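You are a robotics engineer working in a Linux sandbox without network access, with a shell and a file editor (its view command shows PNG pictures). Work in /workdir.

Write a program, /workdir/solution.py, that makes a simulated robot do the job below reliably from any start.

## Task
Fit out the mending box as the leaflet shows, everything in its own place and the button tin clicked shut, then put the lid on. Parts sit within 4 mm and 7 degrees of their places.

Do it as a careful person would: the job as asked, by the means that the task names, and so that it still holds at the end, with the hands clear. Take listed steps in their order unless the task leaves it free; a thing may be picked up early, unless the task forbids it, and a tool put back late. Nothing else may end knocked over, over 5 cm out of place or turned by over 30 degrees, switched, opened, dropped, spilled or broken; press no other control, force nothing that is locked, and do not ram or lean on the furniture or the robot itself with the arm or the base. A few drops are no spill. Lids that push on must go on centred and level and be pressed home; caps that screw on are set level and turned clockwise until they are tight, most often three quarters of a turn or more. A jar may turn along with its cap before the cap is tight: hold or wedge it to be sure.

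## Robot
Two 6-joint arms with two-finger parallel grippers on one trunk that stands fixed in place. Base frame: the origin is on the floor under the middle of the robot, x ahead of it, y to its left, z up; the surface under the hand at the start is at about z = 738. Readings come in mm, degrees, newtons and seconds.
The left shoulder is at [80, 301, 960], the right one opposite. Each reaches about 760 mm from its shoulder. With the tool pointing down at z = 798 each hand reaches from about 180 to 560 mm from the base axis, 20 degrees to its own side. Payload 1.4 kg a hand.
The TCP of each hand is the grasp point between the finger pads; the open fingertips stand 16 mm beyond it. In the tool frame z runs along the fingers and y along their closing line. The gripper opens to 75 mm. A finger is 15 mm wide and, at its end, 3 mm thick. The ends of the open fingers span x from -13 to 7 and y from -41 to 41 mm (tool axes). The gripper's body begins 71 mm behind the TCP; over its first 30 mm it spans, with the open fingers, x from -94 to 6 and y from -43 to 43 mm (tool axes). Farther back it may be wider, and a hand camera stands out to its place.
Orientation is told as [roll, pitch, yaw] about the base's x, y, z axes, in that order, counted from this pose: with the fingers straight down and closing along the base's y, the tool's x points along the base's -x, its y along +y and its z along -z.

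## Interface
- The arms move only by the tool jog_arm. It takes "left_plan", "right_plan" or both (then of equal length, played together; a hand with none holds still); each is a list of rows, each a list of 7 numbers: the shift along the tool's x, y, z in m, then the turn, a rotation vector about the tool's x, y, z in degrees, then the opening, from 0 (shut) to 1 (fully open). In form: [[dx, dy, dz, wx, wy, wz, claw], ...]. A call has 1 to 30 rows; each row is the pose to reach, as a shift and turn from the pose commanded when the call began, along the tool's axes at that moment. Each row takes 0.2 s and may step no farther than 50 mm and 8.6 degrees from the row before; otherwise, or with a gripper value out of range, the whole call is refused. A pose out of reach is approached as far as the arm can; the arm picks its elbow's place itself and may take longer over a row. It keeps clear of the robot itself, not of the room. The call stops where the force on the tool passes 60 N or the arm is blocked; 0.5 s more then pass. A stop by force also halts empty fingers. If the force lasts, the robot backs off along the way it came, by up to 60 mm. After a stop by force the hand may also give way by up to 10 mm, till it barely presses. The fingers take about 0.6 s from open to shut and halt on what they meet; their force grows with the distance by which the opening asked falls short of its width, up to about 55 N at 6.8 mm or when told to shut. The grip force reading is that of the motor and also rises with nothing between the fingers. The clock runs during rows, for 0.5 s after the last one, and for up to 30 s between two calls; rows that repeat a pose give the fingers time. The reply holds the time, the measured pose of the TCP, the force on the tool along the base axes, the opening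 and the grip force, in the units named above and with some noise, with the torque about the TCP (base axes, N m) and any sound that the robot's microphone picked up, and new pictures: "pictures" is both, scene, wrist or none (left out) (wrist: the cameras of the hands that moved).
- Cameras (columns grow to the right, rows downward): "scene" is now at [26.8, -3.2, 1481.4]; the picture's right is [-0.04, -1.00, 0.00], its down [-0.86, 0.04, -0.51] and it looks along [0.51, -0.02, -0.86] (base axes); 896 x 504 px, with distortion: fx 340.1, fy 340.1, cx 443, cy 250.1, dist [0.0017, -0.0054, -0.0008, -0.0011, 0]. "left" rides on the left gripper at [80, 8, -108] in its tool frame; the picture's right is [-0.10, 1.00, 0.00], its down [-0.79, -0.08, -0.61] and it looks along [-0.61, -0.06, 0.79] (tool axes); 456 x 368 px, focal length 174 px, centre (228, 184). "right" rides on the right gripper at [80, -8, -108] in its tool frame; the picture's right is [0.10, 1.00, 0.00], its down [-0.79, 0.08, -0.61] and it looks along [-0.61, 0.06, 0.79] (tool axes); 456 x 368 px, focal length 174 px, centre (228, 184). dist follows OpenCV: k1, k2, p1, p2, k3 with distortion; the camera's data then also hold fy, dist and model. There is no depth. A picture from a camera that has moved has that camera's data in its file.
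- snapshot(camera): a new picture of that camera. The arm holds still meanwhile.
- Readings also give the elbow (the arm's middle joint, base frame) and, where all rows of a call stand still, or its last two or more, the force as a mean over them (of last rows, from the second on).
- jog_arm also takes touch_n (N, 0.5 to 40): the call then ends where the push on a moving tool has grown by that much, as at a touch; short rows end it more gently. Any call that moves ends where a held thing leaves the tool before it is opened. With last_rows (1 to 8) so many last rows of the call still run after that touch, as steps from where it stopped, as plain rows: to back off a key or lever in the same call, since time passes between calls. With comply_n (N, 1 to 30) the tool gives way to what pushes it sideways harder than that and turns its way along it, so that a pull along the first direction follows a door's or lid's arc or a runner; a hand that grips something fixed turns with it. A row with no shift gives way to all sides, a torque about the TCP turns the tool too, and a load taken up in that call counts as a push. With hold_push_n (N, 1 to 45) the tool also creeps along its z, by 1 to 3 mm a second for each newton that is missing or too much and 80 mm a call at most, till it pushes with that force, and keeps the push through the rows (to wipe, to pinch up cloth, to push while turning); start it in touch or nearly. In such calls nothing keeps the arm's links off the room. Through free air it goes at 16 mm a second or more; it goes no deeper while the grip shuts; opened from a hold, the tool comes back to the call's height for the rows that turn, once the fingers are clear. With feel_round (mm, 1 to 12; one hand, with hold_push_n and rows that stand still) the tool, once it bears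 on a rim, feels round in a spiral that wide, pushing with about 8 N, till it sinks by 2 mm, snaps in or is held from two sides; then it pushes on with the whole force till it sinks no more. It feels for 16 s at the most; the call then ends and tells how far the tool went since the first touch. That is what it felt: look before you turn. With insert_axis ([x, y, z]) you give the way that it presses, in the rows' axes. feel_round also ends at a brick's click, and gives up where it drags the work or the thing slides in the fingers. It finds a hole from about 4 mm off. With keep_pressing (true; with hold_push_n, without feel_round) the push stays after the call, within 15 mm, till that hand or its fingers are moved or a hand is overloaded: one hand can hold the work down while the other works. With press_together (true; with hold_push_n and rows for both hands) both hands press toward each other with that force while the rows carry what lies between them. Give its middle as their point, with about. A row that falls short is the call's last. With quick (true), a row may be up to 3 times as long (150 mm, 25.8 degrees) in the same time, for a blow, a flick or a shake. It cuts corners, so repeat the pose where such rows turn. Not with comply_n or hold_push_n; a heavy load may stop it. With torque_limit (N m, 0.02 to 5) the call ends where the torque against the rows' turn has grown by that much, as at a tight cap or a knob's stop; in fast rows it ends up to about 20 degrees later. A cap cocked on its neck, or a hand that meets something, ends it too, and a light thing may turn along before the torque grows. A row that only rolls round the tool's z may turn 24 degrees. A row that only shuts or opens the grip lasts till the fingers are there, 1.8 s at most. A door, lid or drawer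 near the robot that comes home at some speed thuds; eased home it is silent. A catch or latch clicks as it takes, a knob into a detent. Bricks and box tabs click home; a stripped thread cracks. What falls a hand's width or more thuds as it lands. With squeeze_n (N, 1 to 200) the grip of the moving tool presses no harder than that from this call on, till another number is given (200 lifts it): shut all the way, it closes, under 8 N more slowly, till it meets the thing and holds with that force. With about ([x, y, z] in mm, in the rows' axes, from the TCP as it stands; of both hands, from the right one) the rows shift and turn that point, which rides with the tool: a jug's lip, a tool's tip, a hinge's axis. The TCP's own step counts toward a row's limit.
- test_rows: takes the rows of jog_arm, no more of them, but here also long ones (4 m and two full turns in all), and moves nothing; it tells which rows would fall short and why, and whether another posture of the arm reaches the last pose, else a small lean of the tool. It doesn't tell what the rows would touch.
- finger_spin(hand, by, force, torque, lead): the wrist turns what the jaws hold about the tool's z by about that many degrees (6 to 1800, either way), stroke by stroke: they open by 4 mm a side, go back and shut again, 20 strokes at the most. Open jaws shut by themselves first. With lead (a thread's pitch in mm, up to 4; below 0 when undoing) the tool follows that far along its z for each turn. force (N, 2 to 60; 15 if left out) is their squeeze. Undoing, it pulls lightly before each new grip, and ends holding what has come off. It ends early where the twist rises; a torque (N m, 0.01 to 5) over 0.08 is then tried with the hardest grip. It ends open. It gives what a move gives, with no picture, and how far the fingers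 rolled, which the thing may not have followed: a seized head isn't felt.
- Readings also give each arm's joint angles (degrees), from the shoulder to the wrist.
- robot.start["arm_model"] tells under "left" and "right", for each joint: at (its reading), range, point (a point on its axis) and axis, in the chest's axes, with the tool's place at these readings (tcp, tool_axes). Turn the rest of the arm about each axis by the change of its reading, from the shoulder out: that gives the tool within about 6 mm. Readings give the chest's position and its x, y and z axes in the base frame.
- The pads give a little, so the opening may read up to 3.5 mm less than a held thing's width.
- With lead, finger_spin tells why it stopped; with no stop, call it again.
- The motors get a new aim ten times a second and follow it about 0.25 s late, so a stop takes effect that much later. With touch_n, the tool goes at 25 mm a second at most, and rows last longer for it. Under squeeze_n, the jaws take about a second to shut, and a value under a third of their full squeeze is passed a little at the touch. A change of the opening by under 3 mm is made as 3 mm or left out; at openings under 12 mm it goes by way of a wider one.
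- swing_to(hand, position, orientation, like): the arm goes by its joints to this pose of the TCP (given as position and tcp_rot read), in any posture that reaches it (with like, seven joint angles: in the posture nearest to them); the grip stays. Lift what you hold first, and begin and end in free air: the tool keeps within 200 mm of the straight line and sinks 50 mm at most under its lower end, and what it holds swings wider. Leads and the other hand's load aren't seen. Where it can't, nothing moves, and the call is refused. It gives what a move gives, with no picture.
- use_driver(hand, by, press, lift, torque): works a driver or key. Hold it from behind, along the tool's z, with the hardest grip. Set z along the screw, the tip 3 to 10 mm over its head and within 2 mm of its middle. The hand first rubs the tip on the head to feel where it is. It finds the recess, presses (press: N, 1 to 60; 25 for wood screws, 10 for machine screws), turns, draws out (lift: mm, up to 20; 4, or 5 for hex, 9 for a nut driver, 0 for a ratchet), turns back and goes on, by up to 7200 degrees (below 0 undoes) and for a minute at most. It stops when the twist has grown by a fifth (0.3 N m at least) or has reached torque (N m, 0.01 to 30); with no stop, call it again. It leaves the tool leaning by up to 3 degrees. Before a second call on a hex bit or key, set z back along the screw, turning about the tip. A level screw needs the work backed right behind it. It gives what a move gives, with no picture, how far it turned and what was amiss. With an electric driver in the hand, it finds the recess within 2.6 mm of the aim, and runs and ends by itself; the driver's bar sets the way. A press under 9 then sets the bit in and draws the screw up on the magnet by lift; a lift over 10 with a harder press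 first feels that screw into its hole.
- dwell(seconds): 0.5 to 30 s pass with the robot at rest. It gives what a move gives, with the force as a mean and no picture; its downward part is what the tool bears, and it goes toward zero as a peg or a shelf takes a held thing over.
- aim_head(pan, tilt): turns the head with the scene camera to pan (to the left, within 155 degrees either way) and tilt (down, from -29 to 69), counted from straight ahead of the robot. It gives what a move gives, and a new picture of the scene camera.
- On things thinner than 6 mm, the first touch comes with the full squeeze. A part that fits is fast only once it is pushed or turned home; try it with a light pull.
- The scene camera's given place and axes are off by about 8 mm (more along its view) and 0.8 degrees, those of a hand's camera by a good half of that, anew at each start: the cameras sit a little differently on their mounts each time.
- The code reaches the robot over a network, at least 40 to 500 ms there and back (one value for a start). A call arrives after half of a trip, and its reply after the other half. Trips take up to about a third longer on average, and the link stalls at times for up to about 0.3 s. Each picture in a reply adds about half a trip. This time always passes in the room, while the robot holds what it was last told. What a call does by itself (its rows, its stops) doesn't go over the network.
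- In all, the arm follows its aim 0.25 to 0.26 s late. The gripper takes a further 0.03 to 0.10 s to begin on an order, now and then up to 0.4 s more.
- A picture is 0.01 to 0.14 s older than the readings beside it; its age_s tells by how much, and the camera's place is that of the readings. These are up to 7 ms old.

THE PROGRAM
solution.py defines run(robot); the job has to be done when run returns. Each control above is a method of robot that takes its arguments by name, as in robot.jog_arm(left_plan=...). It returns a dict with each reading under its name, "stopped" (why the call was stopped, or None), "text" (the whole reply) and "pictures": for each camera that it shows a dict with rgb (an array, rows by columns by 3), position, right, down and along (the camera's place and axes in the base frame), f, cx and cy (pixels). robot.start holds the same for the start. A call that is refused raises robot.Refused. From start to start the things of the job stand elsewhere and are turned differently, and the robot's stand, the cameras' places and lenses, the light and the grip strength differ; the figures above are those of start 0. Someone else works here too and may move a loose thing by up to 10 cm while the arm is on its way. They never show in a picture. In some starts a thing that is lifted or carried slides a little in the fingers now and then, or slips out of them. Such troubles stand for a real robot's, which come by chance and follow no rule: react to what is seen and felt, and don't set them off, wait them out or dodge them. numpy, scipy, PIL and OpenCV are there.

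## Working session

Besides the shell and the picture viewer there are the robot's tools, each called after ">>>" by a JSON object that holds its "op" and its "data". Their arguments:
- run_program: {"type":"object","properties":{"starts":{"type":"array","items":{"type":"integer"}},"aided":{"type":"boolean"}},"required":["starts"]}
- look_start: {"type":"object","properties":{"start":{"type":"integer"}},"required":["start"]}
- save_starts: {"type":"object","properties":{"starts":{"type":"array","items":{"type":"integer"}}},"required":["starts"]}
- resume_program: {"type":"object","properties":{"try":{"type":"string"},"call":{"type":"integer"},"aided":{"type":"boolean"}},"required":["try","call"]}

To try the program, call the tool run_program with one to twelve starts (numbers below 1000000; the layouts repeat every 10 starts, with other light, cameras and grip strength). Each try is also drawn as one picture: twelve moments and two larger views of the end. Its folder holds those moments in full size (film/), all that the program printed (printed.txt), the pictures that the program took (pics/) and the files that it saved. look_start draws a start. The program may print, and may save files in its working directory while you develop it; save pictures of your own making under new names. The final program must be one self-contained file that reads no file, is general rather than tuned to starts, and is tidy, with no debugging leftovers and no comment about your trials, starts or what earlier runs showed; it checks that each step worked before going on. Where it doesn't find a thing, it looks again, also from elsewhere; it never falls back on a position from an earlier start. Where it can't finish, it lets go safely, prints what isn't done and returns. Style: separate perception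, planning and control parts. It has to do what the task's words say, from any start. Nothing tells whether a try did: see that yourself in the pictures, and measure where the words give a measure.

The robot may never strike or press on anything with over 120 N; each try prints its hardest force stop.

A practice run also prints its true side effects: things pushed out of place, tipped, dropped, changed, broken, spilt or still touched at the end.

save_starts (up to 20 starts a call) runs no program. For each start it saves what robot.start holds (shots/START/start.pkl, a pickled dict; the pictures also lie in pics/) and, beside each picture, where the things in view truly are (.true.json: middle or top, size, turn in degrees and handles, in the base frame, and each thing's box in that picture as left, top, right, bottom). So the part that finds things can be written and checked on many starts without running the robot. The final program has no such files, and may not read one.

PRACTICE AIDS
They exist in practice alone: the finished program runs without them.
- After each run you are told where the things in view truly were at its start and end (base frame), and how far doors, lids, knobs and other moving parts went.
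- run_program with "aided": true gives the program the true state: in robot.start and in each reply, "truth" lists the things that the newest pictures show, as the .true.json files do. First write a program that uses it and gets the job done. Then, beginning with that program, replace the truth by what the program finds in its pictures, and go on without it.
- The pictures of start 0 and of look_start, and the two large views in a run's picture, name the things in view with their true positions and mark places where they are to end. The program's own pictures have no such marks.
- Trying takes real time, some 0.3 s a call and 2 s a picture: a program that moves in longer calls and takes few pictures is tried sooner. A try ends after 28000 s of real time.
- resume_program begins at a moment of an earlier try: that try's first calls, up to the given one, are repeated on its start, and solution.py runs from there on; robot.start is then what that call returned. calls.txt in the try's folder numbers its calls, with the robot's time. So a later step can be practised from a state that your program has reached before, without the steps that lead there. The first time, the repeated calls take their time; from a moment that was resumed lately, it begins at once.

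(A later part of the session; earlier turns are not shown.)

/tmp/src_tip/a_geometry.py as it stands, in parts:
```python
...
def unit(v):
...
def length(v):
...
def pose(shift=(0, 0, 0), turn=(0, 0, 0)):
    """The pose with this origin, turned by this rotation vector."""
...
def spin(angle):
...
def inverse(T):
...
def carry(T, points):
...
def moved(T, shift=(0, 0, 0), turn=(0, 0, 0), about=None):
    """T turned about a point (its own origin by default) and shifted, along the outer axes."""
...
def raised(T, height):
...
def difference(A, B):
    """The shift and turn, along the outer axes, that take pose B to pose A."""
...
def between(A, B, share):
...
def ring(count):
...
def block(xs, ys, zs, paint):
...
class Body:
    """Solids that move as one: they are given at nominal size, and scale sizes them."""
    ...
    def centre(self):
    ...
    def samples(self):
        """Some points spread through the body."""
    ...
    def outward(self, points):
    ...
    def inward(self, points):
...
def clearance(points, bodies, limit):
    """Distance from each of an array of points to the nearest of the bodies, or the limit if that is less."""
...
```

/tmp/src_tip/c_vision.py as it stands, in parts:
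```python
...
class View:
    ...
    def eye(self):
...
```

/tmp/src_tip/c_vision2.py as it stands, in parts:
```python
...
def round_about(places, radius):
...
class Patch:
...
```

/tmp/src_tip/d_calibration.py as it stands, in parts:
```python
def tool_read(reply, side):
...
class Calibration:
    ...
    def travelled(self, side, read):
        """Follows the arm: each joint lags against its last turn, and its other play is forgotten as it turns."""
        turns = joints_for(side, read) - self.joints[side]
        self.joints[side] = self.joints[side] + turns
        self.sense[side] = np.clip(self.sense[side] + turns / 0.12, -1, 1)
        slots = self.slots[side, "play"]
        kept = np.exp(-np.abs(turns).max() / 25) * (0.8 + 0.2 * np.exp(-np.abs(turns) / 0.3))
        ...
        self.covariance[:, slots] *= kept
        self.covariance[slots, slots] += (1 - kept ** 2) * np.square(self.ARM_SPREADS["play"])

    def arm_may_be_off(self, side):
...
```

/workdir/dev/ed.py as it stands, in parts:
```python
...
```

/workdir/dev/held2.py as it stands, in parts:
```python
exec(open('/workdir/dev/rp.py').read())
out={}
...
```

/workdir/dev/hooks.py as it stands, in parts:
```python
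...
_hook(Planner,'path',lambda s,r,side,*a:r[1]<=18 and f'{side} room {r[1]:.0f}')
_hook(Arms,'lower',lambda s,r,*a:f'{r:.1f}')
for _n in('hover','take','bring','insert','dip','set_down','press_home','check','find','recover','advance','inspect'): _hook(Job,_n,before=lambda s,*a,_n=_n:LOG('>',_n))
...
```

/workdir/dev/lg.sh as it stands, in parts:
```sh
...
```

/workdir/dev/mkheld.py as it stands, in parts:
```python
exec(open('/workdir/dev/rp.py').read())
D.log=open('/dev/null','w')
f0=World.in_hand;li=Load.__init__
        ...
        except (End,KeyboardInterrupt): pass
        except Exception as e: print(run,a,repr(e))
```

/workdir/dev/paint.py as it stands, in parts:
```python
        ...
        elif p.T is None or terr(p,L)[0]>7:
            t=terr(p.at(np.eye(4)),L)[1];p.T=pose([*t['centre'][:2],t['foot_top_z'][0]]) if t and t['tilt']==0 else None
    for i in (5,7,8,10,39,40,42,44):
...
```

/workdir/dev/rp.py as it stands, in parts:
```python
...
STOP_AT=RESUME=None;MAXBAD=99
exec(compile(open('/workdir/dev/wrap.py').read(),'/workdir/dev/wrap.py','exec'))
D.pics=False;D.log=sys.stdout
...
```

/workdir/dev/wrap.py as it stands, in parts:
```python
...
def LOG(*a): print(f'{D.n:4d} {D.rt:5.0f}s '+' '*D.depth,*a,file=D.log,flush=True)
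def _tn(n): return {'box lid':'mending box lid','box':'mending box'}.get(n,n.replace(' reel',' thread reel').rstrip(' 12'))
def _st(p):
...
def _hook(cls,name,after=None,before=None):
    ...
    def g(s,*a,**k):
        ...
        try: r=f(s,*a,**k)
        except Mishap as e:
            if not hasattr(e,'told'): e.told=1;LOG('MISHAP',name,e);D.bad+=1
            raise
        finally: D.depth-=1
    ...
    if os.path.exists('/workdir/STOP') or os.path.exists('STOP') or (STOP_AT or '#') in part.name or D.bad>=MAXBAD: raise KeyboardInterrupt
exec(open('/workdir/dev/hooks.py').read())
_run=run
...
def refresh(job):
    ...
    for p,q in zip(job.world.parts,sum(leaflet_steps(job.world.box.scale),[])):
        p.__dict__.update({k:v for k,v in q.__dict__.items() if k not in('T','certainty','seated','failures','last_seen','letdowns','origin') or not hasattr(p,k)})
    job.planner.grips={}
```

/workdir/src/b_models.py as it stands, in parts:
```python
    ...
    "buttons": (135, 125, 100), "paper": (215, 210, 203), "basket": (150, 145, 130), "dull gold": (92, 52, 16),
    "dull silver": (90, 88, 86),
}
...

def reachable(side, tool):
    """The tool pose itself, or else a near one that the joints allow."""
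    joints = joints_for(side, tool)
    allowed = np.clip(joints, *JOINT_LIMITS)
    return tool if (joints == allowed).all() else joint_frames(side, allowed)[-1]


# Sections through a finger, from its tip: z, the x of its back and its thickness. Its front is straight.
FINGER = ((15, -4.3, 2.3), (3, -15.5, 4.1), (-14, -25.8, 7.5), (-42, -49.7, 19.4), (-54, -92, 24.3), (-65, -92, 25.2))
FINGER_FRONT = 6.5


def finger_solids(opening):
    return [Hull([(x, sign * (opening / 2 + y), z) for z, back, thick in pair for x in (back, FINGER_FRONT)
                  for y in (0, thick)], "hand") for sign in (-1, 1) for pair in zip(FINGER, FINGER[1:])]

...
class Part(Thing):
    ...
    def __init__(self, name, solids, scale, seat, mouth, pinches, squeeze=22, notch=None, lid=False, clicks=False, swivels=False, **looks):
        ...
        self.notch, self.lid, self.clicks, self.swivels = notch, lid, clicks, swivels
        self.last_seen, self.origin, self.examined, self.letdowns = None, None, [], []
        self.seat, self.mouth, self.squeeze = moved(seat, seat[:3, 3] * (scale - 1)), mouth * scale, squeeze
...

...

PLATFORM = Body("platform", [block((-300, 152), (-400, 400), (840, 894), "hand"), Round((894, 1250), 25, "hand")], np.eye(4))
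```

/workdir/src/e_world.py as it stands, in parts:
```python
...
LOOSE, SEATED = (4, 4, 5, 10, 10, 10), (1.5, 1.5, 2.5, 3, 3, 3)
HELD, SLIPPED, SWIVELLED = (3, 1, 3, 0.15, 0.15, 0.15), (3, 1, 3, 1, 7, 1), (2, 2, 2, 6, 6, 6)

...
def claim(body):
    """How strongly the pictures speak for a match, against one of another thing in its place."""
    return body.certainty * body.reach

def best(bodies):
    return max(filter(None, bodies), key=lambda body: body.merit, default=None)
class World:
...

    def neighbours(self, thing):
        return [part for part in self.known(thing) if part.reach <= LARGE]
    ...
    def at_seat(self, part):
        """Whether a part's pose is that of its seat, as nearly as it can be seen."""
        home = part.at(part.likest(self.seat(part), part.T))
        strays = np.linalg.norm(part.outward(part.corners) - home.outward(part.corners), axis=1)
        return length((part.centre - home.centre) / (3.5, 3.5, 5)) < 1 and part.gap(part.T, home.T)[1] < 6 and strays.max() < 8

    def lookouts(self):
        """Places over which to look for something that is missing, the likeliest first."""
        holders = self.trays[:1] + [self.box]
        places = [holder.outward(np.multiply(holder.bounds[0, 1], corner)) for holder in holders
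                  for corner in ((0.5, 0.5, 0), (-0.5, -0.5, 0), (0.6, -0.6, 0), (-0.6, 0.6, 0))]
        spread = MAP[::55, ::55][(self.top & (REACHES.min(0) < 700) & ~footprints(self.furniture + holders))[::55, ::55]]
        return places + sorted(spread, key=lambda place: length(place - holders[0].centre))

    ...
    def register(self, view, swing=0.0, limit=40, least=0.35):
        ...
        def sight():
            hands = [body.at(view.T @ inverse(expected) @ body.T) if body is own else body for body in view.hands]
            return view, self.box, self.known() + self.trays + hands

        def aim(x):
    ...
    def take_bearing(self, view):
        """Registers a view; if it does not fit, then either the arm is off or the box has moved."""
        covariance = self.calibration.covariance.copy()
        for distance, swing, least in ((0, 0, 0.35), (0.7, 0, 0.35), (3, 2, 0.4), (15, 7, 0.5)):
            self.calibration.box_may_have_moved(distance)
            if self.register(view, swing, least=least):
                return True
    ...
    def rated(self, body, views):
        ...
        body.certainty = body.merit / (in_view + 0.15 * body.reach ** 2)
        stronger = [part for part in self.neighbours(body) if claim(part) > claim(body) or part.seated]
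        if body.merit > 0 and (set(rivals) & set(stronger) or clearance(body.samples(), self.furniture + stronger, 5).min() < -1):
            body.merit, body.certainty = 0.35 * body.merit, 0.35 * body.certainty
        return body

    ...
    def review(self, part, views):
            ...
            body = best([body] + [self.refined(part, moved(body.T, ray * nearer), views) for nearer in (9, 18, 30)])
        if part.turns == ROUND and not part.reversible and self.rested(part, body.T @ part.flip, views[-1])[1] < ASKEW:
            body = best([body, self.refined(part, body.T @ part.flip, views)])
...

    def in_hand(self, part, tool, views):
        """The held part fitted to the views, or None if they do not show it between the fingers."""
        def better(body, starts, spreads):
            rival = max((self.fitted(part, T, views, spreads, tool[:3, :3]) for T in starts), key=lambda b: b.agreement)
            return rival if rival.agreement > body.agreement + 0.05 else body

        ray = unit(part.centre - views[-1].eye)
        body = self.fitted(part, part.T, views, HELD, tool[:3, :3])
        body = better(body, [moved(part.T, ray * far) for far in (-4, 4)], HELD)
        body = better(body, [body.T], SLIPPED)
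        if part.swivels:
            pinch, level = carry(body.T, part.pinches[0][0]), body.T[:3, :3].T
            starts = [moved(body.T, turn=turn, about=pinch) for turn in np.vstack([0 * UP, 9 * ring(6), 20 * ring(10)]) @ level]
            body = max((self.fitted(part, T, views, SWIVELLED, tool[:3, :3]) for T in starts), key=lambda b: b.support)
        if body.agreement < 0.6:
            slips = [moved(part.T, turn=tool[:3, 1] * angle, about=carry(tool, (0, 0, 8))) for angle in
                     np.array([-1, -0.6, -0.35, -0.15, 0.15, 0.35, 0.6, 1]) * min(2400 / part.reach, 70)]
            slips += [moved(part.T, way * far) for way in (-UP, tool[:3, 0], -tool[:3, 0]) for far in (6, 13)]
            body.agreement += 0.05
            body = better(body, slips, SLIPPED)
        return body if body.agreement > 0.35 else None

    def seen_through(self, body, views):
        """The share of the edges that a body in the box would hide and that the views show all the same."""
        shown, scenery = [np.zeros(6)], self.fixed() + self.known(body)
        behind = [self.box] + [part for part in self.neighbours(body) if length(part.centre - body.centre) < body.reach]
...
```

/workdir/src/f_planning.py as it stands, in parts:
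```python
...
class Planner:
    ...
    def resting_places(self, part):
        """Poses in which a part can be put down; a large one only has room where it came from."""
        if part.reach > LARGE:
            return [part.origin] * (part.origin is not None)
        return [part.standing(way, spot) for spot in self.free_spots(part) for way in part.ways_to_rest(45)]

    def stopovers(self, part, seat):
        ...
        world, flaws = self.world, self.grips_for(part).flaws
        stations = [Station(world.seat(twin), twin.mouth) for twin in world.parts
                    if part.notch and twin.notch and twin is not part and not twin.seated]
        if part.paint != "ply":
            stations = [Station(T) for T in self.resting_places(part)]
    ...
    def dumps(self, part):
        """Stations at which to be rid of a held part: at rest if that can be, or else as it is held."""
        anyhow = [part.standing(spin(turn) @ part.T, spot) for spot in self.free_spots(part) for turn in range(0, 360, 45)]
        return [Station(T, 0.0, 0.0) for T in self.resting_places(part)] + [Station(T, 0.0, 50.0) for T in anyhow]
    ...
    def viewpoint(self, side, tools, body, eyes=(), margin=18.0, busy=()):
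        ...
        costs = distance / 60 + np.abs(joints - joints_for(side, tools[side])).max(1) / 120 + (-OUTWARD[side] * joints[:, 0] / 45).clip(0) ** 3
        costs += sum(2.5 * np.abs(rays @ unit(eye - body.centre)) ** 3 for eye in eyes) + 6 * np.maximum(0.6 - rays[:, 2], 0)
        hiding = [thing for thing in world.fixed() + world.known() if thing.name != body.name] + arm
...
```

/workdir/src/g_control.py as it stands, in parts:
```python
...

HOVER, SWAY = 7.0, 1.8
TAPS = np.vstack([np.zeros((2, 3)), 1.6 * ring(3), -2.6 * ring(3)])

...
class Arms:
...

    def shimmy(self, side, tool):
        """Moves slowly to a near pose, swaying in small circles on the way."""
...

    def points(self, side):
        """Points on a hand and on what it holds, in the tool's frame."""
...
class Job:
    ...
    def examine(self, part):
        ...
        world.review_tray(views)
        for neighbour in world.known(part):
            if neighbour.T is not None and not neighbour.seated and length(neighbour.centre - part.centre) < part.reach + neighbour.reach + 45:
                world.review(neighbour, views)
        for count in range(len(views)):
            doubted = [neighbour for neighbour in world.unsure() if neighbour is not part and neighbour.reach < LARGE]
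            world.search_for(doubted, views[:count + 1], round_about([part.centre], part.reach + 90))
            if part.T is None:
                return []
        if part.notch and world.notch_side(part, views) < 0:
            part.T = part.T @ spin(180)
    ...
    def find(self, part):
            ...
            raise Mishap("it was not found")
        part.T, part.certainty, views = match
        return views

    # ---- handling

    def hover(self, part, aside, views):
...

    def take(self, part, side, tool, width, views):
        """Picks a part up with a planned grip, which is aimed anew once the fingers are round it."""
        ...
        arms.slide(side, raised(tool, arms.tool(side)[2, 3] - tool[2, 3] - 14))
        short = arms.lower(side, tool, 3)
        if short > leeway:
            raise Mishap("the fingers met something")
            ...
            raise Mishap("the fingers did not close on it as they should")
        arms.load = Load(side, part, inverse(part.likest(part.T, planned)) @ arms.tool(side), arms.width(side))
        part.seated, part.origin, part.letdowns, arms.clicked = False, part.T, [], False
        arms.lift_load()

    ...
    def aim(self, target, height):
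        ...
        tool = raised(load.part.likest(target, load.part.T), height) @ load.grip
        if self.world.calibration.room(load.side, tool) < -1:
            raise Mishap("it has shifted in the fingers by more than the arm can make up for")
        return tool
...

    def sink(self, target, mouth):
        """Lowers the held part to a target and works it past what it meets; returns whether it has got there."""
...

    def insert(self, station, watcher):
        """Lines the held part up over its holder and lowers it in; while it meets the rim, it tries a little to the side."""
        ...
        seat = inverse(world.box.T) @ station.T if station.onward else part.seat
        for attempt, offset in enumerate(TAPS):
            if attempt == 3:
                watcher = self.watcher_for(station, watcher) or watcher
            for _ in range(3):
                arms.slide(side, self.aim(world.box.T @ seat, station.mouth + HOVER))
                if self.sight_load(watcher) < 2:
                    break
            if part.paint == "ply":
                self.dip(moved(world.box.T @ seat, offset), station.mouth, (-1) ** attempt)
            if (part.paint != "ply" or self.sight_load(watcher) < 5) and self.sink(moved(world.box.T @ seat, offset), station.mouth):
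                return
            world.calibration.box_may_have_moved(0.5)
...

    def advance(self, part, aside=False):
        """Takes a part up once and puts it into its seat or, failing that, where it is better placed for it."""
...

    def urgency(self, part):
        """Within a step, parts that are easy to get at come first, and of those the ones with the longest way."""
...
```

```bash
cd /workdir && cp -r src /tmp/src_bak7 && python - <<'E'
import sys;sys.path.insert(0,'dev')
from ed import *
cut('b_models.py','def reachable(side, tool):','# Sections through a finger','''def reachable(side, tool):
    """The tool pose itself, or else one that the joints allow: less far out, or turned a little about the TCP."""
    for _ in range(100):
        joints = joints_for(side, tool)
        allowed = np.clip(joints, *JOINT_LIMITS)
        if np.abs(joints - allowed).max() < 0.2:
            return tool
        if joints[2] != allowed[2]:
            tool = moved(tool, unit((tool[:3, 3] - SHOULDERS[side]) * (1, 1, 0)) * np.sign(joints[2] - allowed[2]))
        else:
            tool = moved(tool, turn=0.25 * difference(joint_frames(side, allowed)[-1], tool)[3:])
    return joint_frames(side, allowed)[-1]


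''')
sub('b_models.py','''    "dull silver": (90, 88, 86),''','''    "dull silver": (90, 88, 86), "glass": (70, 66, 62),''',
'''PLATFORM = Body(''','''PANE = block((-128.8, 128.8), (-78, 78), (37.5, 39), "glass")
PLATFORM = Body(''',
'''self.last_seen, self.origin, self.examined, self.letdowns = None, None, [], []''','''self.last_seen, self.origins, self.examined, self.letdowns = None, [], [], []''')
sub('d_calibration.py','''        """Follows the arm: each joint lags against its last turn, and its other play is forgotten as it turns."""
''','''        """Follows the arm: each joint lags against its last turn, and its other play is forgotten as it turns.

        A stretched arm may swing well aside of its reading.
        """
''','''        self.covariance[slots, slots] += (1 - kept ** 2) * np.square(self.ARM_SPREADS["play"])
''','''        spreads = self.ARM_SPREADS["play"] + np.eye(6)[0] * np.interp(self.joints[side][2], (30, 46), (1.2, 0))
        self.covariance[slots, slots] += (1 - kept ** 2) * spreads ** 2
''')
sub('e_world.py','HELD, SLIPPED, SWIVELLED = (3, 1, 3, 0.15','HELD, SLIPPED, SWIVELLED = (1.5, 1, 1.5, 0.15',
'''            return view, self.box, self.known() + self.trays + hands
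''','''            return view, self.box, self.known() + self.trays + self.panes() + hands
''',
'''    def neighbours(self, thing):''','''    def panes(self):
        """The glass of a lid that is over the box, which dims and mirrors what is under it."""
        return [Body("pane", [PANE], lid.T, lid.scale) for lid in self.known()
                if lid.reach > LARGE and length((lid.centre - self.box.centre)[:2]) < lid.reach]

    def neighbours(self, thing):''',
'((0, 0, 0.35), (0.7, 0, 0.35), (3, 2, 0.4), (15, 7, 0.5))','((0, 0, 0.35), (0.7, 0, 0.35), (3, 2, 0.4), (0, 7, 0.5), (15, 7, 0.5))')
cut('e_world.py','    def in_hand(','    def seen_through','''    def in_hand(self, part, tool, views):
        """The held part fitted to the views, or None if they do not show it between the fingers.

        The smaller the part, the more plainly they have to show it before it counts as having slipped.
        """
        def better(body, starts, spreads, doubt=0.03):
            rival = max((self.fitted(part, T, views, spreads, tool[:3, :3]) for T in starts), key=lambda b: b.agreement)
            return rival if rival.agreement > max(body.agreement, 0.33) + doubt + 3.6 / part.reach else body

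        ray = unit(part.centre - views[-1].eye)
        body = self.fitted(part, part.T, views, HELD, tool[:3, :3])
        body = better(body, [moved(part.T, ray * far) for far in (-4, 4)], HELD)
        body = better(body, [body.T], SLIPPED)
        if part.swivels:
            pinch, level = carry(body.T, part.pinches[0][0]), body.T[:3, :3].T
            starts = [moved(body.T, turn=turn, about=pinch) for turn in np.vstack([0 * UP, 9 * ring(6), 20 * ring(10)]) @ level]
            body = max((self.fitted(part, T, views, SWIVELLED, tool[:3, :3]) for T in starts), key=lambda b: b.support)
        if body.agreement < 0.6:
            slips = [moved(part.T, turn=tool[:3, 1] * angle, about=carry(tool, (0, 0, 8))) for angle in
                     np.array([-1, -0.6, -0.35, -0.15, 0.15, 0.35, 0.6, 1]) * min(2400 / part.reach, 70)]
            slips += [moved(part.T, way * far) for way in (-UP, tool[:3, 0], -tool[:3, 0]) for far in (6, 13)]
            body = better(body, slips, SLIPPED, 0.08)
        return body if body.agreement > 0.35 else None

''')
sub('/workdir/dev/wrap.py',"'letdowns','origin')","'letdowns','origins')")
E
cat > dev/lid1.py <<'E'
exec(open('/workdir/dev/rp.py').read())
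D.log=open('/dev/null','w')
run,ck,upto=sys.argv[1],int(sys.argv[2]),int(sys.argv[3])
job=ckpt(run,ck);w=job.world;lid=w.parts[-1]
for n in range(D.n+1,upto+1):
    o=reply(run,n)
    for c in SIDES: w.calibration.travelled(c,tool_read(o,c))
    T={t['name']:t for t in o.get('truth') or []}
    if 'mending box lid' not in T or 'mending box' not in T: continue
    t,b=T['mending box lid'],T['mending box']
    rel=np.subtract(t['centre'],b['centre']);
    if length(rel[:2])>100: continue
    lid.T=moved(w.seat(lid),(*rel[:2],t['centre'][2]-b['foot_top_z'][0]-77.7*lid.scale),UP*((t['yaw']-b['yaw']+90)%180-90))
    V=[];s=f"{n} true {(lid.T-w.seat(lid))[:3,3].round()} {t['tilt']}"
    for c in o['pictures']:
        v=w.view(o,c)
        if c!='scene' and w.overlooks_box(v):
            r=w.take_bearing(v);s+=f' | {c[0]} {int(r)} {v.agreement:.2f} {v.surprise:.0f}';V.append(v)
    if V:
        f=w.fitted(lid,lid.T,[w.place_camera(v) for v in V],LOOSE)
        print(s,'box',(w.box.centre-b['centre'])[:2].round(),'lid',difference(f.T,w.seat(lid)).round(1),f'{f.agreement:.2f}')
E
(python dev/lid1.py 028_start11 797 900 > /tmp/o1 & python dev/lid1.py 028_start15 843 1000 >/tmp/o2; wait); cat /tmp/o1 /tmp/o2 | sed -E 's/ +/ /g; s/\. / /g'
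```

```text
841 true [-5 -6 35.] 1 | r 0 0.00 inf | l 0 0.29 inf box [-0 -1.] lid [-6.4 -8.3 34.2 -0.9 0.6 -0.5] 0.61
843 true [-2 -4 9.] 1 | r 0 0.00 inf | l 0 0.31 inf box [-0 -1.] lid [-3.5 -4.7 7.9 -0.4 0.2 -0.2] 0.57
866 true [ 0 -1 1.] 0 | l 1 0.42 7 box [-0 -1.] lid [ 1 -0.2 -1.7 -0.1 0.3 -0.3] 0.72
876 true [ 0 -1 1.] 0 | l 0 0.00 inf box [-0 -1.] lid [ 0.5 1.1 -0.8 -0.5 0 -0.1] 0.61
879 true [ 0 -1 1.] 0 | l 0 0.00 inf box [-0 -1.] lid [-0.2 -3.4 -0.2 -0.1 -0.1 0.1] 0.77
885 true [ 0 -1 1.] 0 | r 0 0.00 inf box [-0 -1.] lid [ 0.7 0.8 -1.2 -0 -0.2 -0.1] 0.73
896 true [ 0 -1 1.] 0 | r 0 0.00 inf box [-0 -1.] lid [ 0.8 -0.2 -0.2 0.2 -0.3 -0.1] 0.72
899 true [ 0 -1 1.] 0 | r 1 0.51 15 box [-0 -1.] lid [ 0.4 -0.9 -0.7 -0 -0.5 -0 ] 0.62
870 true [ 0 -2 35.] 0 | r 0 0.00 inf | l 1 0.39 4 box [ 1 -0.] lid [-0.1 -1.9 33.2 -0.3 0.3 0.2] 0.58
872 true [-1 -2 35.] 1 | r 0 0.00 inf | l 1 0.39 3 box [ 1 -0.] lid [-0 -3.4 32.3 -0.9 -0.6 0 ] 0.57
918 true [ 2 -3 36.] 1 | r 0 0.00 inf | l 0 0.13 inf box [ 1 -0.] lid [ 1.6 -3.7 34.6 -0.8 0.1 0.3] 0.55
920 true [ 1 -4 35.] 1 | r 0 0.00 inf | l 0 0.11 inf box [ 1 -0.] lid [ 2.6 -4.6 33.6 -0.7 -0.6 -0.2] 0.60
971 true [ 0 1 36.] 1 | r 0 0.00 inf | l 0 0.23 inf box [ 1 -0.] lid [ 0.9 1.5 35.5 -0.5 -0.5 -0.2] 0.61
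973 true [ 0 -1 36.] 2 | r 0 0.00 inf | l 0 0.29 inf box [ 1 -0.] lid [ 1.6 -1.3 34.9 -0.7 -0.8 -0 ] 0.54
```

```bash
cd /workdir && python - <<'E'
import sys;sys.path.insert(0,'dev')
from ed import *
sub('b_models.py',''' "glass": (70, 66, 62),''','',
'''PANE = block((-128.8, 128.8), (-78, 78), (37.5, 39), "glass")
''','')
sub('e_world.py','self.trays + self.panes() + hands','self.trays + hands')
cut('e_world.py','    def panes(self):','    def neighbours(','''    def over_box(self, body):
        return body.T is not None and (np.abs(self.box.inward(body.centre)[:2]) < self.box.corners.max(0)[:2]).all()

    def glazed(self):
        """Whether the lid is over the box; its glass dims and mirrors what is under it."""
        return self.over_box(self.parts[-1])

''')
sub('e_world.py','''        """Whether a part's pose is that of its seat, as nearly as it can be seen."""
        home = part.at(part.likest(self.seat(part), part.T))
        strays = np.linalg.norm(part.outward(part.corners) - home.outward(part.corners), axis=1)
        return length((part.centre - home.centre) / (3.5, 3.5, 5)) < 1 and part.gap(part.T, home.T)[1] < 6 and strays.max() < 8
''','''        """Whether a part's pose is that of its seat, as nearly as it can be seen."""
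        home = part.at(part.likest(self.seat(part), part.T))
        strays = part.outward(part.corners) - home.outward(part.corners)
        return (length((part.centre - home.centre) / (3.5, 3.5, 5)) < 1 and part.gap(part.T, home.T)[1] < 6
                and np.linalg.norm(strays, axis=1).max() < 8 and strays[:, 2].max() < (4 if part.reach > LARGE else 8))

    def intruder(self, part):
        """A loose part that lies in the seat of this one, or in the way down to it."""
        way = np.vstack([part.at(raised(self.seat(part), height)).samples() for height in (0, part.mouth)])
        return next((body for body in self.known(part) if not body.seated and body.certainty > SURE
                     and clearance(way, [body], 5).min() < 2), None)
''',
'''        """Registers a view; if it does not fit, then either the arm is off or the box has moved."""
''','''        """Registers a view; if it does not fit, then either the arm is off or the box has moved."""
        if self.glazed():
            self.register(view)
            return True
''',
'''        stronger = [part for part in self.neighbours(body) if claim(part) > claim(body) or part.seated]
        if body.merit > 0 and''','''        stronger = [part for part in self.neighbours(body) if claim(part) > claim(body) or part.seated]
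        if any(twins(body, part) and part.certainty > SURE for part in rivals):
            body.merit = body.certainty = 0.0
        if body.merit > 0 and''',
'''def best(bodies):''','''def twins(a, b):
    """Whether two different things look the same."""
    return a.name != b.name and a.paint == b.paint and a.reach == b.reach


def best(bodies):''',
'''        if part.turns == ROUND and not part.reversible and self.rested(''','''        if body.certainty < 0.8 * min(part.certainty, SURE) and len(views) > 1:
            alone = self.spotted(part, views[-1:], round_about([part.centre], part.reach + 20))
            body = alone if alone and alone.certainty > 1.5 * body.certainty else body
        if part.turns == ROUND and not part.reversible and self.rested(''')
sub('f_planning.py','''        """Poses in which a part can be put down; a large one only has room where it came from."""
        if part.reach > LARGE:
            return [part.origin] * (part.origin is not None)
        return [part.standing(way, spot) for spot in self.free_spots(part) for way in part.ways_to_rest(45)]
''','''        """Poses in which a part can be put down; a long one also has room where it came from."""
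        places = [T for T in part.origins if part.reach > LONG and not self.world.over_box(part.at(T))]
        return places + [part.standing(way, spot) for spot in self.free_spots(part) for way in part.ways_to_rest(45)]
''',
'''        stations = [Station(world.seat(twin), twin.mouth) for twin in world.parts
                    if part.notch and twin.notch and twin is not part and not twin.seated]
''','''        stations = [Station(world.seat(twin), twin.mouth) for twin in world.parts if twins(part, twin) and not twin.seated]
''',
'''        anyhow = [part.standing(spin(turn) @ part.T, spot) for spot''','''        anyhow = [part.standing(spin(turn) @ part.T, spot + 10 * UP) for spot''',
'''        costs += sum(2.5 * np.abs''','''        costs += ((50 - joints[:, 2]) / 10).clip(0)
        costs += sum(2.5 * np.abs''')
E
X="path|search_for" W=170 dev/lg.sh 028_start10 631 680 j | grep -E "register|lower|ATT|check" | cut -c1-100
```

```text
631 register right agr 0.70 surprise 7.2 box [513.8 49.7 739 -90.1]
631 register left agr 0.72 surprise 5.0 box [513.9 49.7 739 -90.1]
633 register right agr 0.68 surprise 1.1 box [513.9 49.7 739 -90.1]
635 register right agr 0.69 surprise 1.5 box [513.9 49.7 739 -90.1]
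638 lower 21.8
641 lower 21.4
643 register right agr 0.70 surprise 45.1 box [513.9 49.7 739 -90.1]
643 register right agr 0.70 surprise 6.3 box [514.5 49.5 739 -89.6]
645 register right agr 0.70 surprise 1.5 box [514.5 49.5 739 -89.6]
651 lower 5.7
654 register right agr 0.70 surprise 238.2 box [514.5 49.5 739 -89.6]
654 register right agr 0.70 surprise 16.2 box [515.6 49.5 739 -88.8]
654 > check
654 check_seat purple needle case True off [-0.7 0 1.8 1.1 2.4 -0] [513.7 29.7 780.6] tilt 3 cert 0.
654 ATTEMPT pin cushion 0 real 1496 cpu 192
669 lower -0.3
671 lower -0.5
676 register right agr 0.72 surprise 42.6 box [515.6 49.5 739 -88.8]
676 register right agr 0.72 surprise 14.7 box [517.9 49.7 739 -88.1]
676 register left agr 0.76 surprise 23.9 box [521.4 46.6 739 -88.5]
678 register right agr 0.74 surprise 3.5 box [521.6 46.8 739 -88.4]
678 register left agr 0.75 surprise 6.4 box [521.9 47 739 -88.4]
```

```bash
cd /workdir && X="path|search_for|register" W=150 dev/lg.sh 028_start10 620 655 j | grep -E "jog|put|pick|in_hand" | cut -c1-130 | tail -32; cat > dev/tr.py <<'E'
"tr.py run name from to : changes of truth"
exec(open('/workdir/dev/rp.py').read())
run,name=sys.argv[1:3];last=None
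for n in sorted(records(run)):
    if not int(sys.argv[3])<=n<=int(sys.argv[4]): continue
    ts=[(*map(int,t['centre']),int(t['yaw']),t['tilt']) for t in records(run)[n][2].get('truth') or [] if t['name']==name]
    if ts and ts!=last: print(n,*ts,end='; ');last=ts
print()
E
for s in 10 11 13 15 18; do python dev/tr.py 028_start$s "mending box" 0 2000; done
```

```text
629  jog l 14 [498.8, 28.4, 886.1] F [-1.0, 0.1, 0.9] w 14.5 
630  jog r 14 [546.2, -107.2, 1024.7] F [-1.9, -0.5, -0.4] w 74.6 
631  jog lr 1 {'pictures': 'wrist'} [546.2, -107.3, 1024.8] F [-1.2, 0.0, -1.1] w 74.6 
631 in_hand purple needle case agr 0.64 moved(tool) [0.3 -0 0.3 0 0 -0] off seat [-1.7 -0.9 77.7 0.5 0.1 -0.3]  [0.3 0.4 1.5]
632  jog l 5 [499.5, 28.4, 832.6] F [0.3, 0.7, 0.6] w 14.5 
633  jog lr 1 {'pictures': 'wrist'} [546.2, -107.3, 1024.8] F [-2.2, -0.5, -1.2] w 74.6 
633 in_hand purple needle case agr 0.64 moved(tool) [1 0.5 -5.7 -0.3 3.5 0.5] off seat [-5 2.1 26.3 1.6 2.9 -0.1]  [-2.5 2.7 3]
634  jog l 1 [501.3, 26.8, 829.6] F [0.9, -0.8, 0.4] w 14.5 
635  jog lr 1 {'pictures': 'wrist'} [546.2, -107.3, 1024.8] F [-1.0, -0.4, 0.1] w 74.6 
635 in_hand purple needle case agr 0.58 moved(tool) [-0.4 0 0.4 -0 0 0] off seat [0.5 -1.5 24 -0.3 0 -0.3]  [-2.5 3.2 3.8]
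636  jog l 1 [500.6, 26.7, 824.9] F [-0.3, 1.2, 0.6] w 14.5 
637  jog l 1 [503.0, 26.1, 824.0] F [-2.4, 1.3, 4.1] w 14.5 
638  jog l 1 [503.6, 26.2, 825.0] F [-0.6, 0.1, 1.2] w 14.5 
639  jog l 22 [504.4, 26.4, 824.3] F [-0.6, -0.1, 2.8] w 14.5 
640  jog l 1 [506.8, 26.4, 823.8] F [-1.6, 0.9, 3.4] w 14.5 
641  jog l 1 [506.2, 26.7, 824.7] F [0.7, -0.9, 0.1] w 14.5 
642  jog l 2 [506.4, 26.1, 835.8] F [0.2, 1.0, -0.8] w 14.5 
643  jog lr 1 {'pictures': 'wrist'} [546.2, -107.3, 1024.8] F [-1.6, 0.0, -0.6] w 74.6 
643 in_hand purple needle case agr 0.63 moved(tool) [0.6 0 -0.7 -0 -0 0] off seat [5.1 -3.3 30.3 -0.9 -1.7 -0.3]  [-4.1 1.5 4.1]
644  jog l 1 [503.5, 28.1, 830.4] F [-0.9, 0.9, 0.0] w 14.5 
645  jog lr 1 {'pictures': 'wrist'} [546.2, -107.3, 1024.8] F [-1.0, -0.1, -0.8] w 74.6 
645 in_hand purple needle case agr 0.64 moved(tool) [-0.4 0 0.4 -0 -0 0] off seat [1.6 0.4 24.7 -0 -0.2 0.3]  [-3.7 1.7 3.4]
646  jog l 1 [502.7, 27.9, 824.4] F [-1.4, 0.9, -0.1] w 14.5 
647  jog l 1 [503.0, 27.9, 820.2] F [0.6, -1.1, -0.1] w 14.5 
648  jog l 1 [502.8, 28.1, 814.5] F [-0.3, 0.4, 1.3] w 14.5 
649  jog l 1 [502.8, 27.7, 809.2] F [-0.1, 1.1, 0.1] w 14.5 
650  jog l 1 [504.6, 26.6, 807.4] F [-2.1, -0.1, 3.6] w 14.5 
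651  jog l 1 [504.5, 26.2, 807.9] F [-0.9, 1.3, 3.2] w 14.5 
652  jog l 1 {'squeeze_n': 200} [503.8, 27.4, 806.8] F [0.9, 0.2, 0.3] w 22.4 
653  jog l 8 [503.7, 28.8, 860.5] F [-0.2, 0.2, -1.2] w 22.4 
654  jog lr 1 {'pictures': 'wrist'} [546.2, -107.3, 1024.8] F [-2.3, 0.9, -0.5] w 74.6 
655  jog l 24 [548.0, 379.6, 870.4] F [-0.1, -0.3, -0.8] w 74.9 
0 (511, 52, 765, -90, 0); 72 (511, 51, 765, -90, 0); 82 (510, 51, 765, -90, 0); 117 (511, 51, 765, -90, 0); 290 (512, 50, 765, -90, 0); 406 (513, 50, 765, -90, 0); 498 (514, 50, 765, -90, 0); 499 (514, 49, 765, -90, 0); 639 (515, 49, 765, -90, 0); 640 (517, 48, 765, -90, 0); 647 (520, 47, 765, -89, 0); 650 (522, 47, 765, -89, 0); 712 (522, 46, 765, -89, 0); 864 (526, 50, 765, -89, 0); 866 (529, 55, 765, -89, 0); 868 (529, 56, 765, -89, 0); 
0 (530, 41, 764, -98, 0); 385 (531, 41, 764, -98, 0); 388 (531, 40, 764, -98, 0); 
0 (407, 14, 772, -109, 0); 110 (408, 14, 772, -109, 0); 112 (407, 14, 772, -109, 0); 154 (408, 14, 772, -109, 0); 
0 (478, -118, 773, -102, 0); 1088 (479, -118, 773, -102, 0); 
0 (425, 60, 774, -100, 0); 654 (426, 60, 774, -100, 0); 
```

```bash
cd /workdir && cat dev/jt.py; cat > /tmp/a.py <<'E'
exec(open('/workdir/dev/rp.py').read())
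for run in [f'028_start1{k}' for k in (0,1,2,3,4,5,8)]:
    R=records(run);cmd={s:tool_read(R[0][2],s) for s in SIDES};out=[];lids=[]
    for n in sorted(R)[1:]:
        name,kw,o=R[n]
        for s in SIDES:
            if s+'_plan' in kw:
                r=np.array(kw[s+'_plan'][-1]);cmd[s]=cmd[s]@pose(r[:3]*1000,r[3:6]);T=tool_read(o,s)
                if o['stopped'] or 'out of reach' in o['text'] or 'hold_push_n' in kw: cmd[s]=T
                d=difference(T,cmd[s])
                if len(kw[s+'_plan'])==22 and abs(r[:3]).max()<.012 and abs(o[s+'_contact_force'][2])<1.2: out.append(d[:3].round(1))
                if n>780 and 9<o[s+'_grip_width']<14 and o[s+'_contact_force'][2]<-2 and 'pictures' not in kw: lids.append(np.r_[d,o[s+'_contact_force'][2]].round(1))
    print(run[-2:],*out[:4]);print('   lid',*lids[:4])
E
python /tmp/a.py | sed -E 's/ +/ /g; s/\. / /g'
```

```text
"jt.py run side from to : joint readings against commands"
exec(open('/workdir/dev/rp.py').read())
run,side=sys.argv[1:3]
R=records(run)
cmd=None
for n in range(int(sys.argv[3]),int(sys.argv[4])+1):
    name,kw,o=R[n]
    T=tool_read(o,side)
    if side+'_plan' in kw:
        r=np.array(kw[side+'_plan'][-1]); 
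        cmd=T if cmd is None else cmd@pose(r[:3]*1000,r[3:6])
        print(n,len(kw[side+'_plan']),np.delete(np.round(o[side+'_joint angles'],1),2)-[0,0,0,0,90,0],'ik',joints_for(side,T),'d',difference(T,cmd),'F',o[side+'_contact_force'],o['stopped'] or '')
10 [ 0.5 -0.8 0.5] [0.9 1.1 1 ] [ 0.1 -0.4 -0.5] [-1.3 -0.3 -1.5]
 lid [-1.5 -1.6 -1.9 -0.7 0.3 -0.6 -2.5]
11 [-0.2 -0.4 0.3] [0.1 1.5 1.7] [ 0 -0.2 0.3] [-1.7 -0.1 -1.8]
 lid [-5.8 0.8 -5.8 0.1 2 -0.1 -5.3] [-3.1 -3.7 -3.3 -1 0.6 -0.7 -3.1] [-3.5 -2.6 -5 -1.3 1 -0.4 -4.4] [-2.4 -3.5 -6.7 -1.2 0.7 -0.4 -3 ]
12 [1.3 0.4 0.6] [2.1 1.9 0.3] [-1.2 5 0.9] [-0.2 0.4 1.4]
 lid
13 [0.7 1.8 0.5] [ 0.5 -0.7 0.4] [-1.3 0.6 -1.5] [ 1 -0 0.4]
 lid
14 [-0.1 -0.3 0 ] [-0.1 0.9 0 ] [-0.5 0.2 -0.2] [-2 -0.1 0 ]
 lid
15 [ 0.4 0.3 -0 ] [ 1 0.3 -0 ] [-1.8 0.5 -0.5] [ 0.9 -0.6 0.1]
 lid
18 [-0.9 0.1 0.2] [3.1 5.4 3.2] [-0.4 0.2 0 ] [ 0.1 -0.6 -0.8]
 lid
```

```bash
cd /workdir && python - <<'E'
import sys;sys.path.insert(0,'dev')
from ed import *
G='g_control.py'
sub(G,'''HOVER, SWAY = 7.0, 1.8
''','''HOVER = 7.0
SWAYS = np.vstack([np.tile(1.8 * ring(7), (3, 1)), 0 * UP])
''')
cut(G,'    def shimmy(self','    def points(self','''    def shimmy(self, side, tool, size=1.0):
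        """Moves slowly to a near pose, swaying in small circles on the way."""
        start, goal = self.commanded[side], self.world.calibration.reading_for(side, tool)
        self.jog({side: [reachable(side, moved(between(start, goal, (k + 1) / len(SWAYS)), size * sway)) for k, sway in enumerate(SWAYS)]})

    def droop(self, side):
        """The shift and turn by which a load pulls a hand off its command; swaying first undoes the joints' friction."""
        self.jog({side: [reachable(side, moved(self.commanded[side], sway)) for sway in SWAYS]})
        return difference(tool_read(self.reply, side), self.commanded[side]).reshape(2, 3)

''')
sub(G,'''        for neighbour in world.known(part):
            if neighbour.T is not None and not neighbour.seated and length(neighbour.centre - part.centre) < part.reach + neighbour.reach + 45:
                world.review(neighbour, views)
        for count in range(len(views)):
            doubted = [neighbour for neighbour in world.unsure() if neighbour is not part and neighbour.reach < LARGE]
            world.search_for(doubted, views[:count + 1], round_about([part.centre], part.reach + 90))
            if part.T is None:
                return []
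''','''        place = part.centre
        for neighbour in world.known(part):
            if neighbour.T is not None and not neighbour.seated and length(neighbour.centre - place) < part.reach + neighbour.reach + 45:
                world.review(neighbour, views)
        for count in range(len(views)):
            doubted = [neighbour for neighbour in world.unsure() if neighbour is not part and neighbour.reach < LARGE]
            world.search_for(doubted, views[:count + 1], round_about([place], part.reach + 90))
        if part.T is None:
            return []
''','''        part.T, part.certainty, views = match
        return views
''','''        part.T, part.certainty, views = match
        if length(to_shoulder(part)) > STRETCHED:
            self.planner.stretch_for(part)
        return views
''')
cut(G,'    def take(self','        arms.lower(side, tool, 3)\n        arms.set_fingers(side, 0','''    def straddle(self, part, side, grip, width, views):
        """Lowers the open fingers round a part, anew if they come down beside it; returns the pose in which to close them."""
        world, arms, tool = self.world, self.arms, part.T @ grip
        height = arms.tool(side)[2, 3] - tool[2, 3] - 14
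        leeway = max(14 - min(length(point - grip[:3, 3]) for point, _, _ in part.pinches), 4)
        for _ in range(3):
            arms.slide(side, raised(tool, height))
            planned, short = part.T, arms.lower(side, tool, 3)
            world.review(part, views[-1:] + self.look(side))
            if part.T is None:
                raise Mishap("it is no longer where it was")
            part.T, (shift, turn) = part.likest(part.T, planned), part.gap(part.T, planned)
            if short <= leeway and shift < 8 and turn < 20:
                return raised(part.T @ grip, (short + 1) * (short > 2))
            arms.slide(side, raised(tool, height))
            tool = part.T @ grip
            if not 3 < shift < 30 or turn > 20 or self.planner.risk(part, tool, width) > 4 * REGRIP:
                break
        raise Mishap("the fingers did not get round it")

    def take(self, part, side, tool, width, views):
        """Picks a part up with a planned grip, which is aimed anew once the fingers are round it."""
        arms = self.arms
        tool = self.straddle(part, side, inverse(part.T) @ tool, width, views)
''')
sub(G,'''        arms.load = Load(side, part, inverse(part.likest(part.T, planned)) @ arms.tool(side), arms.width(side))
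        part.seated, part.origin, part.letdowns, arms.clicked = False, part.T, [], False
''','''        arms.load = Load(side, part, inverse(part.T) @ arms.tool(side), arms.width(side))
        part.seated, part.origins, part.letdowns, arms.clicked = False, part.origins + [part.T], [], False
''','''        if self.world.calibration.room(load.side, tool) < -1:
''','''        reading = self.world.calibration.reading_for(load.side, tool)
        if length(difference(reachable(load.side, reading), reading)) > 4:
''')
cut(G,'    def sink(self','    def insert(self','''    def sink(self, target, mouth, droop):
        """Lowers the held part to a target and works it past what it meets; returns whether it has got there."""
        arms, side, part = self.arms, self.arms.load.side, self.arms.load.part
        slack, large = 7 if part.clicks else 2, part.reach > LARGE
        short = arms.lower(side, moved(self.aim(target, -4), *-droop * (1, 1, 0))) - 4
        for force in (2.5, 5, 10):
            if (short > slack or large) if force < 5 else slack < short < mouth - 5:
                arms.shimmy(side, self.aim(target, short - 3), 1 + large)
                short = arms.lower(side, self.aim(target, -4), force) - 4
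            if length((part.centre - part.at(target).centre)[:2]) > 4.5 + part.reach / 20:
                return False
        return short < slack + 1.5

''')
sub(G,'''        for attempt, offset in enumerate(TAPS):
''','''        droop = arms.droop(side) if part.reach > LARGE else np.zeros((2, 3))
        for attempt, offset in enumerate(TAPS):
''','''                arms.slide(side, self.aim(world.box.T @ seat, station.mouth + HOVER))
                if self.sight_load(watcher) < 2:
                    break
            if part.paint == "ply":
                self.dip(moved(world.box.T @ seat, offset), station.mouth, (-1) ** attempt)
            if (part.paint != "ply" or self.sight_load(watcher) < 5) and self.sink(moved(world.box.T @ seat, offset), station.mouth):
''','''                arms.slide(side, moved(self.aim(world.box.T @ seat, station.mouth + HOVER), *-droop))
                if self.sight_load(watcher) < 2:
                    break
            target = moved(world.box.T @ seat, offset * (1 + (part.reach > LARGE)))
            if part.paint == "ply":
                self.dip(target, station.mouth, (-1) ** attempt)
            if (part.paint != "ply" or self.sight_load(watcher) < 5) and self.sink(target, station.mouth, droop):
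''')
cut(G,'    def advance(self','    def urgency(self','''    def secure(self, part, *sides):
        """Presses a lid home, and makes sure that a part that has been put in sits in its place."""
        if part.lid:
            self.press_home(part)
        if not self.check(part, self.look(*sides) if sides else ()):
            raise Mishap("it does not sit in its place")

    def move(self, part, views, aside):
        """Takes a part up once and puts it aside, or into its seat or, failing that, where it is better placed for it."""
        part.letdowns.append(part.centre)
        side, tool, width, stations = self.hover(part, aside, views)
        self.take(part, side, tool, width, views)
        station, watcher = self.bring(stations)
        if not station.mouth:
            self.set_down(station.T)
            return
        self.insert(station, watcher)
        self.let_go()
        self.world.calibration.box_may_have_moved(0.3)
        if not station.onward:
            self.secure(part, *filter(None, (watcher, side)))

    def advance(self, part):
        """Moves a part, or one that is in its way. A lid that lies askew on the box comes off first, so that the box can be seen."""
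        world, last = self.world, part is self.world.parts[-1]
        if last and not world.glazed() and not self.inspect():
            raise Mishap("the box is not ready for it")
        views = self.find(part)
        if world.at_seat(part) and not part.lid:
            part.seated = True
        elif world.at_seat(part) and (self.arms.clicked or not part.clicks):
            self.secure(part)
        elif culprit := world.intruder(part) or self.planner.hindrance(part):
            self.move(culprit, self.find(culprit), not twins(part, culprit))
        else:
            self.move(part, views, last and world.glazed())

    def recover(self):
        """Puts down what is held: on a free spot or, failing that, where it came from or on whatever is under it."""
        arms = self.arms
        for _ in range(2):
            with contextlib.suppress(Mishap):
                if arms.load:
                    arms.lift_load()
                    self.set_down(self.bring(self.planner.dumps(arms.load.part))[0].T)
        with contextlib.suppress(Mishap):
            if load := arms.load:
                arms.travel(load.side, reachable(load.side, raised(load.part.origins[-1] @ load.grip, CEILING)))
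        with contextlib.suppress(Mishap):
            if load := arms.load:
                arms.lower(load.side, raised(arms.tool(load.side), self.world.table - load.part.foot))
                self.let_go()

    # ---- the job as a whole

    def attempt(self, part):
        """Goes on with a part until it is in or something goes wrong; each move counts as a small failure."""
        try:
            while not part.seated and part.failures < self.TRIES:
                part.failures += 0.25
                self.advance(part)
        except Exception as trouble:
            part.failures, part.trouble = part.failures + 0.75, str(trouble)
            self.recover()

''')
sub('/workdir/dev/wrap.py','''        except Mishap as e:
            if not hasattr(e,'told'): e.told=1;LOG('MISHAP',name,e);D.bad+=1
''','''        except Exception as e:
            if not hasattr(e,'told'):
                e.told=1;LOG('MISHAP',name,e);D.bad+=1
                if not isinstance(e,Mishap): traceback.print_exc(file=D.log)
''')
sub('/workdir/dev/hooks.py',"_hook(Arms,'lower'","_hook(Job,'sink',lambda s,r,T,*a:f'{r} {s.arms.load.part.centre-s.arms.load.part.at(T).centre}')\n_hook(Arms,'droop',lambda s,r,*a:f'{r.ravel()}')\n_hook(Arms,'lower'")
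sub('e_world.py','''        """Whether a part's pose is that of its seat, as nearly as it can be seen."""
''','''        """Whether a part's pose is that of its seat, as nearly as it can be seen; under its lid the box may have slid unseen."""
''','''        return (length((part.centre - home.centre) / (3.5, 3.5, 5)) < 1 and part.gap(part.T, home.T)[1] < 6
                and np.linalg.norm(strays, axis=1).max() < 8 and strays[:, 2].max() < (4 if part.reach > LARGE else 8))
''','''        if part.reach > LARGE:
            return np.abs(strays).max() < 20 and -5 < strays[:, 2].min() and strays[:, 2].max() < 4
        return (length((part.centre - home.centre) / (3.5, 3.5, 5)) < 1 and part.gap(part.T, home.T)[1] < 6
                and np.linalg.norm(strays, axis=1).max() < 8)
''')
E
grep -n "origin\b" src/*.py; sed -n 1,12p /tmp/x2.py
```

```text
src/a_geometry.py:35:    """The pose with this origin, turned by this rotation vector."""
src/a_geometry.py:63:    """T turned about a point (its own origin by default) and shifted, along the outer axes."""
_fo=Job.fit_out
def _exp(s):
    s.world.furniture=s.world.furniture[:2];p={p.name:p for p in s.world.parts}[PART];p.failures=0
    while not p.seated: s.attempt(p)
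    raise KeyboardInterrupt
Job.fit_out=_exp
PART='black reel'
```

```bash
cd /workdir && python - <<'E'
import sys;sys.path.insert(0,'dev')
from ed import *
G='g_control.py'
s=open('src/'+G).read().replace('contextlib.suppress(Mishap)','contextlib.suppress(Exception)');open('src/'+G,'w').write(s)
E
X="path|register" W=170 dev/lg.sh 028_start14 273 286 | cut -c1-150; X="path|register" W=170 dev/lg.sh 028_start14 428 440 | cut -c1-150; cat dev/sv.py | head -30; ls runs/028_start14/ck*
```

```text
273 search_for RedRee:0 SilThi:22
273 pick red reel cost 16.0 left [391 676 809] tilt 45 width 27 stations 1
275 review red reel True [389.2 686.8 782] tilt 2 cert 0.13 terr [2.2 2.8 6]
283 lower -0.2
284 review red reel False None
284 MISHAP take it is no longer where it was
284 ATTEMPT green reel 0 real 959 cpu 144
286 review green reel True [341.3 530.4 785.1] tilt 0 cert 0.43 terr [2.3 3.4 3.1]
286 review green needle case False [278.9 469.1 789.1] tilt 0 cert 0.52 terr [0.9 3.1 1.1]
286 review button tin True [353.9 460.7 781.3] tilt 0 cert 0.18 terr [2.9 2.7 2.3]
286 review pin cushion True [329.4 603.1 784.9] tilt 0 cert 0.40 terr [3.4 7.1 1.9]
286 review darning mushroom False [259.5 515.5 789.3] tilt 0 cert 0.51
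286 search_for RedRee:0 SilThi:22 ButTin:18
286 pick green reel cost 2.0 left [341 528 811] tilt 15 width 27 stations 1
429 seen_through 0.08 agr 0.64
429 check_seat white reel True off [-0.2 0.1 -0.2 0.4 0.7 0] [425.9 310.7 787.4] tilt 1 cert 0.34 terr [2.9 1.7 1.4]
429 ATTEMPT red reel 1.0 real 1245 cpu 179
431 search_for RedRee:26 SilThi:22
433 review red reel True [390.9 688.5 777.8] tilt 0 cert 0.18 terr [3.9 4.5 1.8]
435 review red reel False None
"survey benchmark: python dev/sv.py case..."
exec(open('/workdir/dev/svl.py').read())
ims=[]
for run in sys.argv[1:]:
    w,V,tr=case(run)
    ok=w.find_box(V);w.balance_colours(V);w.survey(V)
    c=corners_of(MAP[w.top]);f=lambda b:f"{b.name[:2]} {b.centre[0]:.0f},{b.centre[1]:.0f}"+(f" s{b.scale:.2f} a{b.merit:.2f}" if b.name[:2] in('le','ba') else '')
    print(run[-7:],f"agr {V[0].agreement:.2f} yaw {(heading(w.box.T[:3,0])-tr['mending box']['yaw']+180)%360-180:.0f} err",[round(length(b.centre-tr[_tn(b.name)]['centre'])) for b in [w.box]+w.known()],'top',sorted(np.int32(cv2.minAreaRect(np.float32(c[:,:2]))[1]).tolist()),'|'.join(map(f,w.trays+sorted(w.furniture,key=lambda b:b.name))),flush=True)
    for v in V[:int(os.environ.get('N',0))]:
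        im=overlay(v,w.trays+w.furniture+w.known(),1,gain=1.3)
        sp=w.spotter(v,w.box);im[sp.bare]=im[sp.bare]*[.6,1,.6]
        P=np.vstack([np.linspace(a,b,30) for a,b in zip(c,np.roll(c,1,0))])+UP*w.table
        for p in v.project(P): cv2.circle(im,tuple(np.int32(p).tolist()),1,(255,0,0),-1)
        ims.append(im)
if ims: mont(ims,int(os.environ.get('C',2)),'/workdir/v/m.png',float(os.environ.get('S',.9)))
runs/028_start14/ck131.pkl
runs/028_start14/ck199.pkl
runs/028_start14/ck252.pkl
runs/028_start14/ck284.pkl
runs/028_start14/ck320.pkl
runs/028_start14/ck358.pkl
runs/028_start14/ck393.pkl
runs/028_start14/ck429.pkl
runs/028_start14/ck44.pkl
runs/028_start14/ck495.pkl
runs/028_start14/ck557.pkl
runs/028_start14/ck582.pkl
runs/028_start14/ck651.pkl
runs/028_start14/ck712.pkl
runs/028_start14/ck87.pkl
```

```bash
cd /workdir && cat > /tmp/a.py <<'E'
exec(open('/workdir/dev/rp.py').read())
D.log=open('/dev/null','w')
run='028_start14';job=ckpt(run,252);w=job.world;p={p.name:p for p in w.parts}['red reel']
ov=[w.view(reply(run,n),'scene') for n in range(1,12) if 'scene' in records(run)[n][2]['pictures']]
w.furniture=[];w.find_furniture(ov);print([(f.name,f.centre.round()) for f in w.furniture])
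V=forward(job,run,436);ims=[]
for n in (271,273,275,284,433,435):
    if n not in V: continue
    v=V[n][-1];p.T=pose((389.5,687,w.table));p.certainty=.2
    b=w.refined(p,p.T,[v]);print(n,b.centre,f'{b.agreement:.2f} {b.certainty:.2f}',Patch(w.spotter(v,b),b,b.centre,[],0).match(b.T)[:2],clearance(b.samples(),w.furniture,30).min())
    bx=around(v,b.centre,60);ims.append(overlay(v,[b]+w.furniture,2.5,bx,gain=1.2))
    u=copy.copy(v);u.rgb=np.dstack([v.spotter.strange*100]*3);ims.append(overlay(u,[b],2.5,bx))
mont(ims,4,'/workdir/v/m.png',.9)
E
python /tmp/a.py
```

```text
[('leaflet', array([650., 334., 895.])), ('basket', array([489., 861., 797.]))]
273 [389.5 687.  777.1] 0.00 0.00 (np.float64(0.0), np.float64(0.0)) 14.549154809813471
275 [389.5 686.7 777.2] 0.18 -0.01 (np.float64(-76.88240838947299), np.float64(1544.2848000000001)) 14.864830004801393
284 [388.7 684.5 777. ] 0.14 -0.06 (np.float64(-308.0828713932038), np.float64(1457.7516)) 16.813038645321146
433 [390.9 688.6 778.5] 0.60 0.33 (np.float64(646.0175064118625), np.float64(1324.6236000000001)) 13.131938987607368
435 [388.2 691.4 778. ] 0.62 0.08 (np.float64(176.1023188862801), np.float64(1517.6592)) 9.942784360222005
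```

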